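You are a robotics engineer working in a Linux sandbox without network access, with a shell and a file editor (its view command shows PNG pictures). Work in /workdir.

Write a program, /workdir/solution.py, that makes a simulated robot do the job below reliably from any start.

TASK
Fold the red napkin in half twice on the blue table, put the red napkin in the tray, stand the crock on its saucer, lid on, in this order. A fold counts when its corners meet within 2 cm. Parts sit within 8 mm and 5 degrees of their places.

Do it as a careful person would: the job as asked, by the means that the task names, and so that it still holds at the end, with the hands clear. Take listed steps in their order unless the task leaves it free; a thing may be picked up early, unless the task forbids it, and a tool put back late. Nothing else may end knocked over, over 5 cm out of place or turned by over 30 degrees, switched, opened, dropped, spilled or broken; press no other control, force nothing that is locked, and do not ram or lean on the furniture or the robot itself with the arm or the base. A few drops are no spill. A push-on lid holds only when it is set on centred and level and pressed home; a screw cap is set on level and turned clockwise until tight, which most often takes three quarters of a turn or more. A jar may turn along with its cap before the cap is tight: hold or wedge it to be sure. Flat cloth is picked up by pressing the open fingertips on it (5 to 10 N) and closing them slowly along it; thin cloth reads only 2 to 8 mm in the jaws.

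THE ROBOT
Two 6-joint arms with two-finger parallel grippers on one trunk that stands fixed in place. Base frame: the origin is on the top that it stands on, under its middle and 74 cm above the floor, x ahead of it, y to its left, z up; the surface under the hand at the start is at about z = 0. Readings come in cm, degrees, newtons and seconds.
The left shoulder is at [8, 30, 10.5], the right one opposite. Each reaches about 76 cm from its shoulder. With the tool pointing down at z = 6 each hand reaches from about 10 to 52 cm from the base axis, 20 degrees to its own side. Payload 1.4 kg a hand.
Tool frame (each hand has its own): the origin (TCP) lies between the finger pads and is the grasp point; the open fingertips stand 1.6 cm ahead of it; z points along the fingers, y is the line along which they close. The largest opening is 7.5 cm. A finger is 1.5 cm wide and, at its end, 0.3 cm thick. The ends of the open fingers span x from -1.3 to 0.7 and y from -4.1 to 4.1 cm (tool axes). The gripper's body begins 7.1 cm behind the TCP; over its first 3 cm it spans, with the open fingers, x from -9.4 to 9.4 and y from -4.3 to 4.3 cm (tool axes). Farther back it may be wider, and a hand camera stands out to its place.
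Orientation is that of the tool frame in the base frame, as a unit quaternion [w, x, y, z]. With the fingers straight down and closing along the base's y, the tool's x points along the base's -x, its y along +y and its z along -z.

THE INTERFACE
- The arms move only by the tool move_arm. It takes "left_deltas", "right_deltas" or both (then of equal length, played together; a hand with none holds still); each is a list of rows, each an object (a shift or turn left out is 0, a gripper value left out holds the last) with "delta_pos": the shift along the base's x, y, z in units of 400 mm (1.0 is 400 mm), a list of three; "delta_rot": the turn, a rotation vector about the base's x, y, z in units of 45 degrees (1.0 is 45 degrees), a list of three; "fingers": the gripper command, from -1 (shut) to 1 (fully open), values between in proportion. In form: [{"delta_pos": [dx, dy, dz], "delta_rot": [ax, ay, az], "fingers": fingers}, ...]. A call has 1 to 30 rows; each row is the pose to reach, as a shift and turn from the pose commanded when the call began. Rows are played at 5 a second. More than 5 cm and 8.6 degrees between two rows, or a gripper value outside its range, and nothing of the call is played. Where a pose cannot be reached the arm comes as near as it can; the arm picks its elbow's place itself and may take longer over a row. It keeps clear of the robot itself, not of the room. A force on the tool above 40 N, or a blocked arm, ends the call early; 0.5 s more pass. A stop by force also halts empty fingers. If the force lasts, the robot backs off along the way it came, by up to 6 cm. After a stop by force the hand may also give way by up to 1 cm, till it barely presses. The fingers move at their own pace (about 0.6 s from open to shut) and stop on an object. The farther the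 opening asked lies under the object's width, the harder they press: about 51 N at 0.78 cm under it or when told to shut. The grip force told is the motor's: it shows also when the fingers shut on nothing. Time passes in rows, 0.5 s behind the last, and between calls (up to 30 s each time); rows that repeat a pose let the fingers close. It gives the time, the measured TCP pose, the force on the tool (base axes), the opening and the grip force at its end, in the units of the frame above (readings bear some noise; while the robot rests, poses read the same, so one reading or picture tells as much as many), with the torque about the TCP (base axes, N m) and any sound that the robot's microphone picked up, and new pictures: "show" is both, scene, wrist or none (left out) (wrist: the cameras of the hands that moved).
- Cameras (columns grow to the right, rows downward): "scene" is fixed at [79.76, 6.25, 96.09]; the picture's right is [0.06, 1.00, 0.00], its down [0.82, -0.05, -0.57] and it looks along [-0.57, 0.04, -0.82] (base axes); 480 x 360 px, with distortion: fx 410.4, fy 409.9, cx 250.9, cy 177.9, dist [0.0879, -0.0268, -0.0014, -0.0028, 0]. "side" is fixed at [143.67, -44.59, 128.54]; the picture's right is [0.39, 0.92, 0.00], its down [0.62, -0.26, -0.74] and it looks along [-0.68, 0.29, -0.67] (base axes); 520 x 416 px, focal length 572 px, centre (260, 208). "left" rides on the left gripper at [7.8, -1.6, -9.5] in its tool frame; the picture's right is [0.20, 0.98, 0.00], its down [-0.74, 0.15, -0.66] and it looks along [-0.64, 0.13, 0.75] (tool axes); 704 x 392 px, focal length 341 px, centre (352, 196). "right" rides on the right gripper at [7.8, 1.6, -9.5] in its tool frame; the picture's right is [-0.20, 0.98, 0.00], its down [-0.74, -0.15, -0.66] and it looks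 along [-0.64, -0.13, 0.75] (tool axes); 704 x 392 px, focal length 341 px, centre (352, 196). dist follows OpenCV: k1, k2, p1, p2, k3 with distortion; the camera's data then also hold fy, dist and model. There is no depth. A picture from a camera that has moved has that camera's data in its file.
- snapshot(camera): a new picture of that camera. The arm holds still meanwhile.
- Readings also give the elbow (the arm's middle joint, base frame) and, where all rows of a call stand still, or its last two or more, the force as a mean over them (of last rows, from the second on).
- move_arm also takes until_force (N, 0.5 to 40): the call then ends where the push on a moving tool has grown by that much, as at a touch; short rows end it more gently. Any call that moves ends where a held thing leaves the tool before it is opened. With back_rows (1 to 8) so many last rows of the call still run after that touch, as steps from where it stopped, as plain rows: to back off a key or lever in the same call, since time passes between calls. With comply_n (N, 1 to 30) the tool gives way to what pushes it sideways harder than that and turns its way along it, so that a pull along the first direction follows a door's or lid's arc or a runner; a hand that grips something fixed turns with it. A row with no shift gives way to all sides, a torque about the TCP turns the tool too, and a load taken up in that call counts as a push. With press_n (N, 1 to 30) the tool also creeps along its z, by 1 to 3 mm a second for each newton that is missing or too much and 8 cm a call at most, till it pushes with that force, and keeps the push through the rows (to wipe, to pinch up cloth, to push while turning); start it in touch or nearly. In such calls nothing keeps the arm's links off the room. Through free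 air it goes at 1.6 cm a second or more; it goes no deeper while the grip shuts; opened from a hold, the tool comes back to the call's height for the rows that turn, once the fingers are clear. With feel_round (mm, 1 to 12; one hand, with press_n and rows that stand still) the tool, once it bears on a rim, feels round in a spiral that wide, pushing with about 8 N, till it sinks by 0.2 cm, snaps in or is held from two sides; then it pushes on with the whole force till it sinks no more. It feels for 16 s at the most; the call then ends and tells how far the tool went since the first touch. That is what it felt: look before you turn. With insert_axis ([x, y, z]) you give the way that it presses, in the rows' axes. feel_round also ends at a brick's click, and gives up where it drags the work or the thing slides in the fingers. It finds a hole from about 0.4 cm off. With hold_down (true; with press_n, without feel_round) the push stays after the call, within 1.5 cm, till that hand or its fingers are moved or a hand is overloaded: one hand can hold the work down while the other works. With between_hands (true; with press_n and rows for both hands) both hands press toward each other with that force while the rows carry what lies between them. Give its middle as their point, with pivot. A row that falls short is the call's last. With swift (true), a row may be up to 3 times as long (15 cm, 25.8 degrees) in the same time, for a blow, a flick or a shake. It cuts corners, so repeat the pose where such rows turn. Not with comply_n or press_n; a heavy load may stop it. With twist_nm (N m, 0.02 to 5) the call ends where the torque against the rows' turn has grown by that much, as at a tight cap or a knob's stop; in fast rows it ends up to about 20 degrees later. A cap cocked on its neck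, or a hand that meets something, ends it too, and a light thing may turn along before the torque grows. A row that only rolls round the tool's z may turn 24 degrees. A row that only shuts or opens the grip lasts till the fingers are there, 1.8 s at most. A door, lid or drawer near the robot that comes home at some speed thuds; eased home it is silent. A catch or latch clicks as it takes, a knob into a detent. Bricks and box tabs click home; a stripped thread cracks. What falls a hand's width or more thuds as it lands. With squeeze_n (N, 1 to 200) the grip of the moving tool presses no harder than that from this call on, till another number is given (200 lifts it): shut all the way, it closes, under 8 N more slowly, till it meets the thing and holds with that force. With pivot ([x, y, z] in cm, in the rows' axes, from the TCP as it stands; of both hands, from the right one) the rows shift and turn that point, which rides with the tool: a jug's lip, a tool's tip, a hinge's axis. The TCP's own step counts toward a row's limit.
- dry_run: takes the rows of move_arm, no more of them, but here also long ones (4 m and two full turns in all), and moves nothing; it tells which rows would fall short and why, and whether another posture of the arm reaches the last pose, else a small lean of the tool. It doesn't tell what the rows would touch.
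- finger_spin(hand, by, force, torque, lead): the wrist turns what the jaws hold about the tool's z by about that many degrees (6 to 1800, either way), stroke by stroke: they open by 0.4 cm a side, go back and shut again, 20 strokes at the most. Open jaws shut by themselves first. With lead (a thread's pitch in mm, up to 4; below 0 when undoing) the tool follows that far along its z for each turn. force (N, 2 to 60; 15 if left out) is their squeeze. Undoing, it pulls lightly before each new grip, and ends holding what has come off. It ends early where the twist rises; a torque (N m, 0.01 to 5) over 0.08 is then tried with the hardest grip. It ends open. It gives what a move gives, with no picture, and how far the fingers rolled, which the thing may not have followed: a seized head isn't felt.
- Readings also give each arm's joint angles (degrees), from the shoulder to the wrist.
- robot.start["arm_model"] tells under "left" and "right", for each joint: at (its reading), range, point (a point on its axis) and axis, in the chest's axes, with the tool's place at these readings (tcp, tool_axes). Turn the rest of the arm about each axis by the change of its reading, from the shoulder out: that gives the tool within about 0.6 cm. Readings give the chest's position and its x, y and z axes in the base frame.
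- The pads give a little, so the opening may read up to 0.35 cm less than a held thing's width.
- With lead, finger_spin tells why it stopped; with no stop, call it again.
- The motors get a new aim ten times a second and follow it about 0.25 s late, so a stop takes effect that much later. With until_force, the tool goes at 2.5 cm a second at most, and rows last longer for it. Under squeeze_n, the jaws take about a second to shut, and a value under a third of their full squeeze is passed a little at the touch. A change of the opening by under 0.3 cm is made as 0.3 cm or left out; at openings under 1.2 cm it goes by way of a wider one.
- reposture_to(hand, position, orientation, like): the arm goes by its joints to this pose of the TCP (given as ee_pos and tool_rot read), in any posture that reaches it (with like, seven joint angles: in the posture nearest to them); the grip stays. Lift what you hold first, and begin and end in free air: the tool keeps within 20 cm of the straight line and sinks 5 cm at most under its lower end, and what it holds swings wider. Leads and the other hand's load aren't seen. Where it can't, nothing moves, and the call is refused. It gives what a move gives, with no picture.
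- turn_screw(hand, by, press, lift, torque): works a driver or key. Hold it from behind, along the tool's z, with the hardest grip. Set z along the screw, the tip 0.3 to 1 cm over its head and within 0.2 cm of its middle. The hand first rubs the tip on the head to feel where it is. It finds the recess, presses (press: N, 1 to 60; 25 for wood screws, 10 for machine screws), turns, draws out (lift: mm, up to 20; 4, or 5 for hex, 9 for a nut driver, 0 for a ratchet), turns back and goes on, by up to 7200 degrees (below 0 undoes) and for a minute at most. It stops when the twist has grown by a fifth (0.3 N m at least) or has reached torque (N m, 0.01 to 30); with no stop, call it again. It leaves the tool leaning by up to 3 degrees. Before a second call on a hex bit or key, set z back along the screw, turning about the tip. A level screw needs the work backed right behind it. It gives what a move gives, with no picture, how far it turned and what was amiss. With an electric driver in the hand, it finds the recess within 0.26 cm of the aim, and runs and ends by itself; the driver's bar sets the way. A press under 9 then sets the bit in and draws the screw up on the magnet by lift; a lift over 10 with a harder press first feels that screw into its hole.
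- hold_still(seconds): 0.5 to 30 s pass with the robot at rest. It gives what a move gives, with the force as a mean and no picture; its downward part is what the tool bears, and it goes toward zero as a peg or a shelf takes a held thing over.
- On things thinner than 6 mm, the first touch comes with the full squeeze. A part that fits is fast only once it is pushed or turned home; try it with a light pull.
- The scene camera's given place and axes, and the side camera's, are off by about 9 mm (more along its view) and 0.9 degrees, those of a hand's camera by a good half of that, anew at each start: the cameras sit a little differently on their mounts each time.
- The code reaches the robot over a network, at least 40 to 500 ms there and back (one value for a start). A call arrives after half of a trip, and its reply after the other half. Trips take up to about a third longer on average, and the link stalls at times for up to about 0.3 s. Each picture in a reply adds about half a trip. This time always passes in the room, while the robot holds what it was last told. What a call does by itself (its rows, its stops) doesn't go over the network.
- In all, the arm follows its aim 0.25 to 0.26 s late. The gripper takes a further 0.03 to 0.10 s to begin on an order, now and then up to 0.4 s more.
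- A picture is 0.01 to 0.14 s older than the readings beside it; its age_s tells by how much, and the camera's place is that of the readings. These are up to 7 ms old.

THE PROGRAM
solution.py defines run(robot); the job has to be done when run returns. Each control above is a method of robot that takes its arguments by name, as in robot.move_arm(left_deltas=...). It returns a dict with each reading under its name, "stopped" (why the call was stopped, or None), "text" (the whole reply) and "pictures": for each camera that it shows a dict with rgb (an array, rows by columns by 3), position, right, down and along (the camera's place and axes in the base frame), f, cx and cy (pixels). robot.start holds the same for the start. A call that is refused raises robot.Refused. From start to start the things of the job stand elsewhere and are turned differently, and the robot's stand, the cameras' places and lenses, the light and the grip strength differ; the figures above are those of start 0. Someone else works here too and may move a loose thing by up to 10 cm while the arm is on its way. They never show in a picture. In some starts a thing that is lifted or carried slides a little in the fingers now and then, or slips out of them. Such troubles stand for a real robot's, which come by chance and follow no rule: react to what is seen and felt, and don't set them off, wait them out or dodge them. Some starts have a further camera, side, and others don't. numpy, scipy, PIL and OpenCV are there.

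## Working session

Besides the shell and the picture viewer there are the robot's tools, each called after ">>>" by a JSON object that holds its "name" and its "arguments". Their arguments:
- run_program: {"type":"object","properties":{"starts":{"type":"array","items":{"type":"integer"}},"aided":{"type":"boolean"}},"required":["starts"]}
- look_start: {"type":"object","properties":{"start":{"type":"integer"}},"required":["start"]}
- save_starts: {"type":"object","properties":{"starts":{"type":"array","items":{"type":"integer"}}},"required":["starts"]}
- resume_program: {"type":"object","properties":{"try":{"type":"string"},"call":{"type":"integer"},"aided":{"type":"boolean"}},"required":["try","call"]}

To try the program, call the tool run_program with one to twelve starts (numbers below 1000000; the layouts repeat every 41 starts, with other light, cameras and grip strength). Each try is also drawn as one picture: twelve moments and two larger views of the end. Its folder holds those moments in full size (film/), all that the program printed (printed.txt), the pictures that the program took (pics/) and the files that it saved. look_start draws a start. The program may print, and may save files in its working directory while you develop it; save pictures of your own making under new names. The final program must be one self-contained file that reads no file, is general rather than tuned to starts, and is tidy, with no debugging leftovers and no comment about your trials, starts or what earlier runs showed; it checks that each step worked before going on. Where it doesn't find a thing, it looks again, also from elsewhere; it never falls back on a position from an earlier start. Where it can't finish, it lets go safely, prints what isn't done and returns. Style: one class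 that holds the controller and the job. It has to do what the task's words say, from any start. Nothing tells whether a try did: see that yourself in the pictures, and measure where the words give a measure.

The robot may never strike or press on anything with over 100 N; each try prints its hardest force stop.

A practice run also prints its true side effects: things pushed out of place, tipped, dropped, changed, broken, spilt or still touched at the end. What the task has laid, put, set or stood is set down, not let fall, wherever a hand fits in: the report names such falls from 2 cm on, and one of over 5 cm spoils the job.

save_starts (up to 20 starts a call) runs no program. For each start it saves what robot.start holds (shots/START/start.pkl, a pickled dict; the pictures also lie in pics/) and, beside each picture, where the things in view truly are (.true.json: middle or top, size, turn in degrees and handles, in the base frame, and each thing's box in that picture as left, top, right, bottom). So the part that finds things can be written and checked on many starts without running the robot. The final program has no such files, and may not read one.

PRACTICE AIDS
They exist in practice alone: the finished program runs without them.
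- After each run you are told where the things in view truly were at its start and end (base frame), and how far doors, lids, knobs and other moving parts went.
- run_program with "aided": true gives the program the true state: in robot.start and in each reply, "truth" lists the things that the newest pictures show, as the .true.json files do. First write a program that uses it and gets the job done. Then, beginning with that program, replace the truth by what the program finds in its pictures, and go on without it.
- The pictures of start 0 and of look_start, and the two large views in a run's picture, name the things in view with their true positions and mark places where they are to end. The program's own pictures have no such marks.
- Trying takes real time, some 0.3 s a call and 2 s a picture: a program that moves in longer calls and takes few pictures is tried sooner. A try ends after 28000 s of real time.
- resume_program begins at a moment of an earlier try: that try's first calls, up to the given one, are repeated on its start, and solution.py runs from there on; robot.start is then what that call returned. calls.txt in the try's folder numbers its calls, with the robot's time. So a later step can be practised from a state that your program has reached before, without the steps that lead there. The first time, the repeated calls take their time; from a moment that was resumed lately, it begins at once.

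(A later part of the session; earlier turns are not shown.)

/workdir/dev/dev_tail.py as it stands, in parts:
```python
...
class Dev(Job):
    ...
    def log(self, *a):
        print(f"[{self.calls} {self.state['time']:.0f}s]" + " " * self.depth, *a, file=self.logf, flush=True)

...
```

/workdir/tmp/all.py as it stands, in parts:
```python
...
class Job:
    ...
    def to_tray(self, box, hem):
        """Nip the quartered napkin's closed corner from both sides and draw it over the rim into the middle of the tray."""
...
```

View /workdir/tmp/m.png

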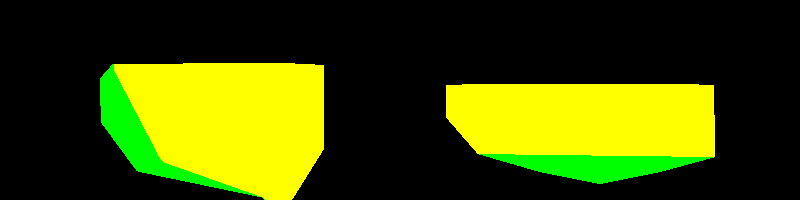

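>>> {"name": "run_program", "arguments": {"starts": [1927,1930,1933,1934,1936,1939,1940,1945,1946,1947,1951,1955], "aided": true}}

```text
start 1927: the program ran to its end; ended at 652 s after 388 calls; force stops 0; side effects: none; picture: runs/069_start1927/film.png
truly, at the start (base frame, cm): red napkin middle [37.9, 9.1, 2.0], its own corners [[44.2, 6.7, 0.1], [40.2, 15.4, 0.1], [29.0, 13.9, 0.2], [40.5, 4.3, 2.8]], 18% lying open; blue table top [19.5, 10.0, 0.0], turned 90.0 degrees; tray tray top [38.0, 45.0, 0.6], turned 90.0 degrees; saucer middle [38.6, -16.1, 0.8], turned 8.0 degrees; soup crock middle [27.6, -35.5, 3.3], turned 54.0 degrees; crock lid middle [14.9, -9.9, 2.0], turned -35.0 degrees; tray middle [38.0, 45.0, 1.1], turned 90.0 degrees
truly, at the end (base frame, cm): red napkin middle [39.4, 45.2, 1.1], its own corners [[32.7, 36.4, 0.8], [33.3, 36.8, 0.9], [33.6, 37.9, 1.9], [32.7, 36.2, 0.7]], 25% lying open; blue table top [19.5, 10.0, 0.0], turned 90.0 degrees; tray tray top [38.0, 45.0, 0.6], turned 90.0 degrees; saucer middle [38.6, -16.1, 0.8], turned 8.0 degrees; soup crock middle [38.5, -16.0, 3.9], turned 93.0 degrees; crock lid middle [38.3, -16.0, 8.4], turned -78.0 degrees; tray middle [38.0, 45.0, 1.1], turned 90.0 degrees
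end 652

start 1930: the program did not end by itself; ended at 46 s after 29 calls; force stops 0; side effects: tray napkin is still touched; picture: runs/069_start1930/film.png
truly, at the start (base frame, cm): red napkin middle [27.0, 7.0, 2.0], its own corners [[31.6, 2.1, 0.3], [31.0, 10.8, 0.1], [20.2, 15.2, 0.1], [25.7, 4.0, 5.0]], 19% lying open; blue table top [14.5, 5.0, 0.0], turned 90.0 degrees; tray tray top [33.0, 40.0, 0.6], turned 90.0 degrees; saucer middle [41.0, -21.2, 0.8], turned -86.0 degrees; soup crock middle [23.4, -40.0, 3.3], turned 66.0 degrees; crock lid middle [20.0, -14.6, 2.0], turned 133.0 degrees; tray middle [33.0, 40.0, 1.1], turned 90.0 degrees
truly, at the end (base frame, cm): red napkin middle [27.0, 7.0, 1.9], its own corners [[31.6, 2.2, 0.3], [31.0, 10.8, 0.1], [20.2, 15.2, 0.1], [25.7, 4.1, 4.0]], 19% lying open; blue table top [14.5, 5.0, 0.0], turned 90.0 degrees; tray tray top [33.0, 40.0, 0.6], turned 90.0 degrees; saucer middle [41.0, -21.2, 0.8], turned -86.0 degrees; soup crock middle [23.4, -40.0, 3.3], turned 66.0 degrees; crock lid middle [20.0, -14.6, 2.0], turned 133.0 degrees; tray middle [33.0, 40.0, 1.1], turned 90.0 degrees

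start 1933: the program ran to its end; ended at 902 s after 517 calls; force stops 0; side effects: none; picture: runs/069_start1933/film.png
truly, at the start (base frame, cm): red napkin middle [21.5, 37.1, 1.9], its own corners [[28.8, 32.8, 0.7], [26.2, 41.5, 0.1], [16.8, 45.3, 0.1], [18.5, 28.9, 0.1]], 20% lying open; tray tray top [33.0, 70.0, 0.6], turned 90.0 degrees; saucer middle [42.6, 2.8, 0.8], turned -134.0 degrees; soup crock middle [18.5, -1.3, 3.3], turned 119.0 degrees; crock lid middle [17.0, 17.7, 2.0], turned 47.0 degrees; tray middle [33.0, 70.0, 1.1], turned 90.0 degrees
truly, at the end (base frame, cm): red napkin middle [26.2, 28.5, 0.6], its own corners [[19.8, 45.1, 3.2], [16.6, 19.2, 2.4], [33.2, 32.4, 0.1], [45.4, 34.4, 0.9]], 58% lying open; blue table top [14.5, 35.0, 0.0], turned 90.0 degrees; tray tray top [33.0, 70.0, 0.6], turned 90.0 degrees; saucer middle [42.6, 2.8, 0.8], turned -134.0 degrees; soup crock middle [18.5, -1.3, 3.3], turned 119.0 degrees; crock lid middle [31.0, -7.0, 2.0], turned -1.0 degrees
stopped time

start 1934: the program ran to its end; ended at 903 s after 509 calls; force stops 0; side effects: tray napkin is still touched; picture: runs/069_start1934/film.png
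truly, at the start (base frame, cm): red napkin middle [34.6, 15.0, 1.5], its own corners [[41.6, 14.3, 0.1], [35.3, 20.9, 0.1], [25.5, 19.4, 0.3], [29.6, -0.2, 0.3]], 27% lying open; blue table top [19.5, 10.0, 0.0], turned 90.0 degrees; tray tray top [38.0, 45.0, 0.6], turned 90.0 degrees; saucer middle [42.6, -7.2, 0.8], turned -45.0 degrees; soup crock middle [29.2, -28.7, 3.3], turned 82.0 degrees; crock lid middle [17.0, -13.8, 2.0], turned 163.0 degrees; tray middle [38.0, 45.0, 1.1], turned 90.0 degrees
truly, at the end (base frame, cm): red napkin middle [36.9, 14.5, 0.3], its own corners [[53.9, 27.6, 0.9], [49.9, -2.3, 0.1], [24.2, 3.6, 1.5], [24.7, 30.4, 1.5]], 91% lying open; blue table top [19.5, 10.0, 0.0], turned 90.0 degrees; tray tray top [38.1, 45.4, 0.6], turned 89.0 degrees; saucer middle [42.6, -7.3, 0.8], turned -45.0 degrees; soup crock middle [29.2, -28.7, 3.3], turned 82.0 degrees; crock lid middle [17.0, -13.8, 2.0], turned 163.0 degrees; tray middle [38.1, 45.4, 1.1], turned 89.0 degrees
stopped time

start 1936: the program ran to its end; ended at 901 s after 531 calls; force stops 1, the hardest at 40 N; side effects: none; picture: runs/069_start1936/film.png
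truly, at the start (base frame, cm): red napkin middle [28.8, 6.2, 2.5], its own corners [[34.9, 3.1, 0.1], [31.0, 11.3, 0.1], [20.3, 11.7, 0.1], [30.8, 0.3, 2.5]], 17% lying open; blue table top [19.5, 0.0, 0.0], turned 90.0 degrees; tray tray top [38.0, 35.0, 0.6], turned 90.0 degrees; saucer middle [45.0, -30.6, 0.8], turned 159.0 degrees; soup crock middle [22.5, -43.8, 3.3], turned -8.0 degrees; crock lid middle [12.5, -11.4, 2.0], turned 81.0 degrees; tray middle [38.0, 35.0, 1.1], turned 90.0 degrees
truly, at the end (base frame, cm): red napkin middle [25.4, -1.0, 1.4], its own corners [[39.2, 5.6, 0.8], [20.3, 0.4, 1.5], [20.6, -15.1, 0.4], [25.3, 11.6, 1.1]], 35% lying open; blue table top [19.5, 0.0, 0.0], turned 90.0 degrees; tray tray top [38.0, 35.0, 0.6], turned 90.0 degrees; saucer middle [45.0, -30.6, 0.8], turned 159.0 degrees; soup crock middle [22.5, -43.8, 3.3], turned -8.0 degrees; crock lid middle [12.5, -11.4, 2.0], turned 81.0 degrees
stopped time

start 1939: the program ran to its end; ended at 705 s after 434 calls; force stops 0; side effects: none; picture: runs/069_start1939/film.png
truly, at the start (base frame, cm): red napkin middle [33.4, 10.5, 1.8], its own corners [[40.6, 9.9, 1.1], [34.2, 15.8, 0.1], [21.3, 10.3, 0.3], [37.0, 3.1, 0.1]], 19% lying open; blue table top [19.5, 5.0, 0.0], turned 90.0 degrees; tray tray top [38.0, 40.0, 0.6], turned 90.0 degrees; saucer middle [40.1, -10.7, 0.8], turned 102.0 degrees; soup crock middle [36.5, -37.1, 3.3], turned 27.0 degrees; crock lid middle [12.1, -10.9, 2.0], turned 58.0 degrees; tray middle [38.0, 40.0, 1.1], turned 90.0 degrees
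truly, at the end (base frame, cm): red napkin middle [38.3, 39.8, 1.0], its own corners [[33.5, 31.2, 2.1], [31.5, 31.2, 0.7], [31.4, 31.4, 0.7], [33.2, 31.1, 0.9]], 26% lying open; blue table top [19.5, 5.0, 0.0], turned 90.0 degrees; tray tray top [37.5, 41.3, 0.6], turned 86.0 degrees; saucer middle [40.1, -10.7, 0.8], turned 102.0 degrees; soup crock middle [40.2, -10.7, 3.9], turned 66.0 degrees; crock lid middle [40.0, -10.9, 8.4], turned 15.0 degrees; tray middle [37.5, 41.3, 1.1], turned 86.0 degrees
end 705

start 1940: the program ran to its end; ended at 900 s after 488 calls; force stops 0; side effects: tray napkin is still touched; picture: runs/069_start1940/film.png
truly, at the start (base frame, cm): red napkin middle [33.0, 18.3, 2.1], its own corners [[40.5, 15.8, 0.1], [35.8, 22.6, 0.1], [25.2, 24.5, 0.1], [34.9, 10.7, 0.1]], 19% lying open; blue table top [19.5, 15.0, 0.0], turned 90.0 degrees; tray tray top [38.0, 50.0, 0.6], turned 90.0 degrees; saucer middle [42.8, -11.9, 0.8], turned -134.0 degrees; soup crock middle [22.8, -19.0, 3.3], turned 174.0 degrees; crock lid middle [14.5, 5.0, 2.0], turned 46.0 degrees; tray middle [38.0, 50.0, 1.1], turned 90.0 degrees
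truly, at the end (base frame, cm): red napkin middle [43.2, 12.2, 21.5], its own corners [[43.1, -0.9, 30.7], [37.1, -0.3, 11.1], [42.4, 24.9, 4.5], [42.9, 26.4, 33.1]], 12% lying open; blue table top [19.5, 15.0, 0.0], turned 90.0 degrees; tray tray top [38.0, 50.0, 0.6], turned 90.0 degrees; saucer middle [42.8, -11.9, 0.8], turned -134.0 degrees; soup crock middle [22.8, -19.0, 3.3], turned 174.0 degrees; crock lid middle [14.5, 5.0, 2.0], turned 46.0 degrees; tray middle [38.0, 50.0, 1.1], turned 90.0 degrees
stopped time

start 1945: the program ran to its end; ended at 903 s after 455 calls; force stops 0; side effects: none; picture: runs/069_start1945/film.png
truly, at the start (base frame, cm): red napkin middle [29.8, -18.9, 2.0], its own corners [[36.7, -19.0, 0.5], [29.6, -12.0, 0.1], [18.5, -20.2, 0.2], [33.0, -24.6, 0.1]], 18% lying open; blue table top [14.5, -25.0, 0.0], turned 90.0 degrees; tray tray top [33.0, 10.0, 0.6], turned 90.0 degrees; saucer middle [36.2, -41.7, 0.8], turned -166.0 degrees; soup crock middle [5.5, -66.3, 3.3], turned -54.0 degrees; crock lid middle [15.0, -49.9, 2.0], turned -106.0 degrees; tray middle [33.0, 10.0, 1.1], turned 90.0 degrees
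truly, at the end (base frame, cm): red napkin middle [36.4, -21.0, 0.2], its own corners [[51.9, -5.5, 0.6], [22.0, -8.3, 1.1], [21.6, -28.2, 0.2], [51.0, -31.8, 1.6]], 87% lying open; blue table top [14.5, -25.0, 0.0], turned 90.0 degrees; tray tray top [33.0, 10.6, 0.6], turned 89.0 degrees; saucer middle [36.2, -41.7, 0.8], turned -166.0 degrees; soup crock middle [5.5, -66.3, 3.3], turned -54.0 degrees; crock lid middle [15.0, -49.9, 2.0], turned -106.0 degrees; tray middle [33.0, 10.6, 1.1], turned 89.0 degrees
stopped time

start 1946: the program ran to its end; ended at 902 s after 495 calls; force stops 0; side effects: tray napkin is still touched; picture: runs/069_start1946/film.png
truly, at the start (base frame, cm): red napkin middle [16.9, 12.7, 1.6], its own corners [[25.2, 13.6, 0.9], [18.1, 19.8, 0.1], [6.8, 13.2, 0.1], [13.2, -1.8, 0.1]], 25% lying open; blue table top [9.5, 10.0, 0.0], turned 90.0 degrees; tray tray top [28.0, 45.0, 0.6], turned 90.0 degrees; saucer middle [32.0, -7.4, 0.8], turned -77.0 degrees; soup crock middle [20.7, -34.2, 3.3], turned -33.0 degrees; crock lid middle [8.0, -13.1, 2.0], turned 152.0 degrees; tray middle [28.0, 45.0, 1.1], turned 90.0 degrees
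truly, at the end (base frame, cm): red napkin middle [29.8, 19.1, 2.0], its own corners [[32.9, 7.9, 0.5], [19.2, 16.3, 0.8], [26.7, 36.8, 8.9], [30.2, 14.3, 0.5]], 34% lying open; blue table top [9.5, 10.0, 0.0], turned 90.0 degrees; tray tray top [28.0, 45.0, 0.6], turned 90.0 degrees; saucer middle [32.0, -7.4, 0.8], turned -77.0 degrees; soup crock middle [20.7, -34.2, 3.3], turned -33.0 degrees; crock lid middle [8.0, -13.1, 2.0], turned 152.0 degrees; tray middle [28.0, 45.0, 1.1], turned 90.0 degrees
stopped time

start 1947: the program ran to its end; ended at 900 s after 502 calls; force stops 0; side effects: tray napkin is still touched; picture: runs/069_start1947/film.png
truly, at the start (base frame, cm): red napkin middle [41.3, 23.2, 2.3], its own corners [[42.8, 16.1, 0.5], [47.1, 23.3, 0.1], [41.1, 34.2, 0.1], [37.3, 18.6, 1.2]], 19% lying open; blue table top [27.9, 28.6, 0.0], turned 45.0 degrees; tray tray top [65.8, 40.3, 0.6], turned 45.0 degrees; saucer middle [14.9, -6.4, 0.8], turned -131.0 degrees; soup crock middle [5.8, 13.4, 3.3], turned -126.0 degrees; crock lid middle [29.3, 6.1, 2.0], turned 77.0 degrees; tray middle [65.8, 40.3, 1.1], turned 45.0 degrees
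truly, at the end (base frame, cm): red napkin middle [22.2, 16.3, 1.0], its own corners [[15.6, -1.6, 1.6], [30.3, 15.1, 0.0], [22.0, 38.5, 0.5], [31.5, 15.0, 0.1]], 34% lying open; blue table top [27.9, 28.6, 0.0], turned 45.0 degrees; tray tray top [65.8, 40.3, 0.6], turned 45.0 degrees; saucer middle [14.9, -6.4, 0.8], turned -131.0 degrees; soup crock middle [5.8, 13.4, 3.3], turned -126.0 degrees; crock lid middle [30.5, -8.4, 2.0], turned 62.0 degrees; tray middle [65.8, 40.3, 1.1], turned 45.0 degrees
stopped time

start 1951: the program ran to its end; ended at 900 s after 511 calls; force stops 0; side effects: none; picture: runs/069_start1951/film.png
truly, at the start (base frame, cm): red napkin middle [32.1, -27.8, 1.8], its own corners [[38.5, -31.7, 0.7], [38.4, -19.9, 0.1], [21.9, -21.9, 0.2], [20.8, -39.5, 0.1]], 29% lying open; blue table top [14.5, -25.0, 0.0], turned 90.0 degrees; tray tray top [33.0, 10.0, 0.6], turned 90.0 degrees; saucer middle [42.2, -54.9, 0.8], turned 110.0 degrees; soup crock middle [19.2, -73.2, 3.3], turned -90.0 degrees; crock lid middle [12.3, -48.1, 2.0], turned 124.0 degrees; tray middle [33.0, 10.0, 1.1], turned 90.0 degrees
truly, at the end (base frame, cm): red napkin middle [26.7, -21.8, 0.3], its own corners [[25.4, -7.9, 0.6], [22.4, -33.3, 0.2], [38.0, -38.7, 1.1], [39.1, -8.9, 1.6]], 71% lying open; blue table top [14.5, -25.0, 0.0], turned 90.0 degrees; tray tray top [33.0, 10.0, 0.6], turned 90.0 degrees; saucer middle [42.2, -54.9, 0.8], turned 110.0 degrees; soup crock middle [19.2, -73.2, 3.3], turned -90.0 degrees; crock lid middle [12.3, -48.1, 2.0], turned 124.0 degrees; tray middle [33.0, 10.0, 1.1], turned 90.0 degrees
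stopped time

start 1955: the program ran to its end; ended at 901 s after 487 calls; force stops 0; side effects: tray napkin is still touched; picture: runs/069_start1955/film.png
truly, at the start (base frame, cm): red napkin middle [32.6, 2.1, 1.6], its own corners [[42.0, 3.1, 0.7], [35.0, 7.2, 0.1], [21.6, 3.9, 0.1], [28.4, -13.2, 0.1]], 28% lying open; blue table top [19.5, 0.0, 0.0], turned 90.0 degrees; tray tray top [38.0, 35.0, 0.6], turned 90.0 degrees; saucer middle [45.5, -25.7, 0.8], turned 163.0 degrees; soup crock middle [21.5, -36.2, 3.3], turned -163.0 degrees; crock lid middle [10.5, -13.0, 2.0], turned -27.0 degrees; tray middle [38.0, 35.0, 1.1], turned 90.0 degrees
truly, at the end (base frame, cm): red napkin middle [24.5, -0.6, 0.8], its own corners [[43.4, 2.0, 0.1], [25.8, -14.7, 5.5], [26.2, -0.5, 0.1], [21.9, 18.4, 0.1]], 69% lying open; blue table top [19.5, 0.0, 0.0], turned 90.0 degrees; tray tray top [38.0, 35.0, 0.6], turned 90.0 degrees; saucer middle [45.5, -25.7, 0.8], turned 163.0 degrees; soup crock middle [21.5, -36.2, 3.3], turned -163.0 degrees; crock lid middle [10.5, -13.0, 2.0], turned -27.0 degrees; tray middle [38.0, 35.0, 1.1], turned 90.0 degrees
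stopped time
```

```bash
cd /workdir; cat > tmp/ov.sh <<'E'
for d in runs/$1_*; do s=${d##*start}; echo "== $s L$((s%41)) $(tail -1 $d/printed.txt | cut -c1-80)"; grep " X \|> fold_once\|> fold_again\|> to_tray\|> stack\|> spread\|< to_tray\|PUT BACK" $d/log.txt | sed 's/\[[0-9]* \([0-9]*\)s\] */\1 /; s/> \([a-z_]*\).*/\1/; s/< to_tray.*/TRAYOK/; s/ X [a-z_]* / X /; s/the napkin//' | awk '{k=$0; sub(/^[0-9]* /,"",k); if (k!=p) printf "%s | ", substr($0,1,32); p=k}'; echo; done
E
bash tmp/ov.sh 069; tail -5 runs/069_start1930/log.txt | cut -c1-250; cat runs/069_start1930/printed.txt | tail; tail -3 runs/069_start1930/calls.txt | cut -c1-200
```

```text
== 1927 L0 end 652
28 spread | 364 fold_once | 487 fold_again | 540 to_tray | 581 TRAYOK | 581 stack | 
== 1930 L3 
29 spread | 
== 1933 L6 stopped time
70 spread | 
== 1934 L7 stopped time
26 spread | 230 fold_once | 379 X 's corners do not meet | 386 spread | 574 fold_once | 743 X 's corners do not meet | 751 spread | 
== 1936 L9 stopped time
27 spread | 
== 1939 L12 end 705
25 spread | 423 fold_once | 512 fold_again | 570 to_tray | 630 TRAYOK | 630 stack | 
== 1940 L13 stopped time
32 spread | 254 fold_once | 288 X  slipped out of the finger | 302 spread | 350 X  slipped out of the finger | 365 spread | 572 fold_once | 716 fold_again | 804 X 's corners do not meet | 814 spread | 
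== 1945 L18 stopped time
32 spread | 549 fold_once | 714 X 's corners do not meet | 723 spread | 
== 1946 L19 stopped time
27 spread | 
== 1947 L20 stopped time
58 spread | 258 fold_once | 410 X 's corners do not meet | 418 spread | 
== 1951 L24 stopped time
25 spread | 236 fold_once | 318 fold_again | 364 to_tray | 438 X 's corners do not meet | 446 spread | 481 X  could not be pinched | 500 spread | 674 X  could not be pinched | 693 spread | 
== 1955 L28 stopped time
29 spread | 268 fold_once | 422 X 's corners do not meet | 430 spread | 666 fold_once | 809 X 's corners do not meet | 819 spread | 
[21 29s] zone [33.5  8.5  0. ] -5.0 left ()
[21 29s] > spread
[26 38s]  map area 197 box [[36.4, 13.3], [16.3, 15.8], [20.0, 0.8], [30.0, -6.9]] sides [20.29 15.54 12.56 21.27] blunt [1.4  4.09 0.45 8.09] ragged 4.78
[26 38s]     nap  [[31.6, 2.1, 0.3], [31.0, 10.8, 0.1], [20.2, 15.2, 0.1], [25.7, 4.0, 5.0]] 0.19 8.0 sides 8.7 13.4 | 11.7 7.8 diag 17.4 9.9
[26 38s]  > draw_out shape197
27 41.4 s move_arm
28 44.0 s move_arm
29 45.4 s move_arm
```

```bash
cd /workdir; bash tmp/ov.sh 069; ls dev dev_bak068 tmp | head -150
```

```text
== 1927 L0 end 652
28 spread | 364 fold_once | 487 fold_again | 540 to_tray | 581 TRAYOK | 581 stack | 
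== 1930 L3 
29 spread | 
== 1933 L6 stopped time
70 spread | 
== 1934 L7 stopped time
26 spread | 230 fold_once | 379 X 's corners do not meet | 386 spread | 574 fold_once | 743 X 's corners do not meet | 751 spread | 
== 1936 L9 stopped time
27 spread | 
== 1939 L12 end 705
25 spread | 423 fold_once | 512 fold_again | 570 to_tray | 630 TRAYOK | 630 stack | 
== 1940 L13 stopped time
32 spread | 254 fold_once | 288 X  slipped out of the finger | 302 spread | 350 X  slipped out of the finger | 365 spread | 572 fold_once | 716 fold_again | 804 X 's corners do not meet | 814 spread | 
== 1945 L18 stopped time
32 spread | 549 fold_once | 714 X 's corners do not meet | 723 spread | 
== 1946 L19 stopped time
27 spread | 
== 1947 L20 stopped time
58 spread | 258 fold_once | 410 X 's corners do not meet | 418 spread | 
== 1951 L24 stopped time
25 spread | 236 fold_once | 318 fold_again | 364 to_tray | 438 X 's corners do not meet | 446 spread | 481 X  could not be pinched | 500 spread | 674 X  could not be pinched | 693 spread | 
== 1955 L28 stopped time
29 spread | 268 fold_once | 422 X 's corners do not meet | 430 spread | 666 fold_once | 809 X 's corners do not meet | 819 spread | 
dev:
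a_core.py
b_exp.py
build.sh
dev_tail.py
main.py
p1_geom.py
p2_vision.py
p3_cloth.py
p4_base.py
p5_spread.py
p6_fold.py
p7_crock.py
p8_job.py
res.py
x1.py
x10.py
x11.py
x12.py
x13.py
x14.py
x15.py
x16.py
x17.py
x18.py
x19.py
x2.py
x20.py
x21.py
x22.py
x23.py
x24.py
x25.py
x26.py
x27.py
x28.py
x29.py
x3.py
x30.py
x31.py
x32.py
x33.py
x34.py
x35.py
x36.py
x37.py
x38.py
x39.py
x4.py
x5.py
x6.py
x7.py
x8.py
x9.py
xh.py
xv.py

dev_bak068:
a_core.py
b_exp.py
build.sh
dev_tail.py
main.py
p1_geom.py
p2_vision.py
p3_cloth.py
p4_base.py
p5_spread.py
p6_fold.py
p7_crock.py
p8_job.py
res.py
x1.py
x10.py
x11.py
x12.py
x13.py
x14.py
x15.py
x16.py
x17.py
x18.py
x19.py
x2.py
x20.py
x21.py
x22.py
x23.py
x24.py
x25.py
x26.py
x27.py
x28.py
x29.py
x3.py
x30.py
x31.py
x32.py
x33.py
x34.py
x35.py
x36.py
x37.py
x38.py
x39.py
x4.py
x5.py
x6.py
x7.py
x8.py
x9.py
xh.py
xv.py

tmp:
all.py
apx.py
bl.py
cal.pkl
cal1.py
cal2.py
cal3.pkl
cal3.py
cal4.py
cal5.py
cal6.py
col.py
corner.py
crk.py
crk2.py
crop.py
curl.py
d.png
d19.py
dr.py
drag0.pkl
drag1.pkl
drag10.pkl
drag11.pkl
drag12.pkl
drag13.pkl
drag14.pkl
drag15.pkl
drag16.pkl
drag17.pkl
drag18.pkl
drag19.pkl
drag2.pkl
drag20.pkl
drag21.pkl
```

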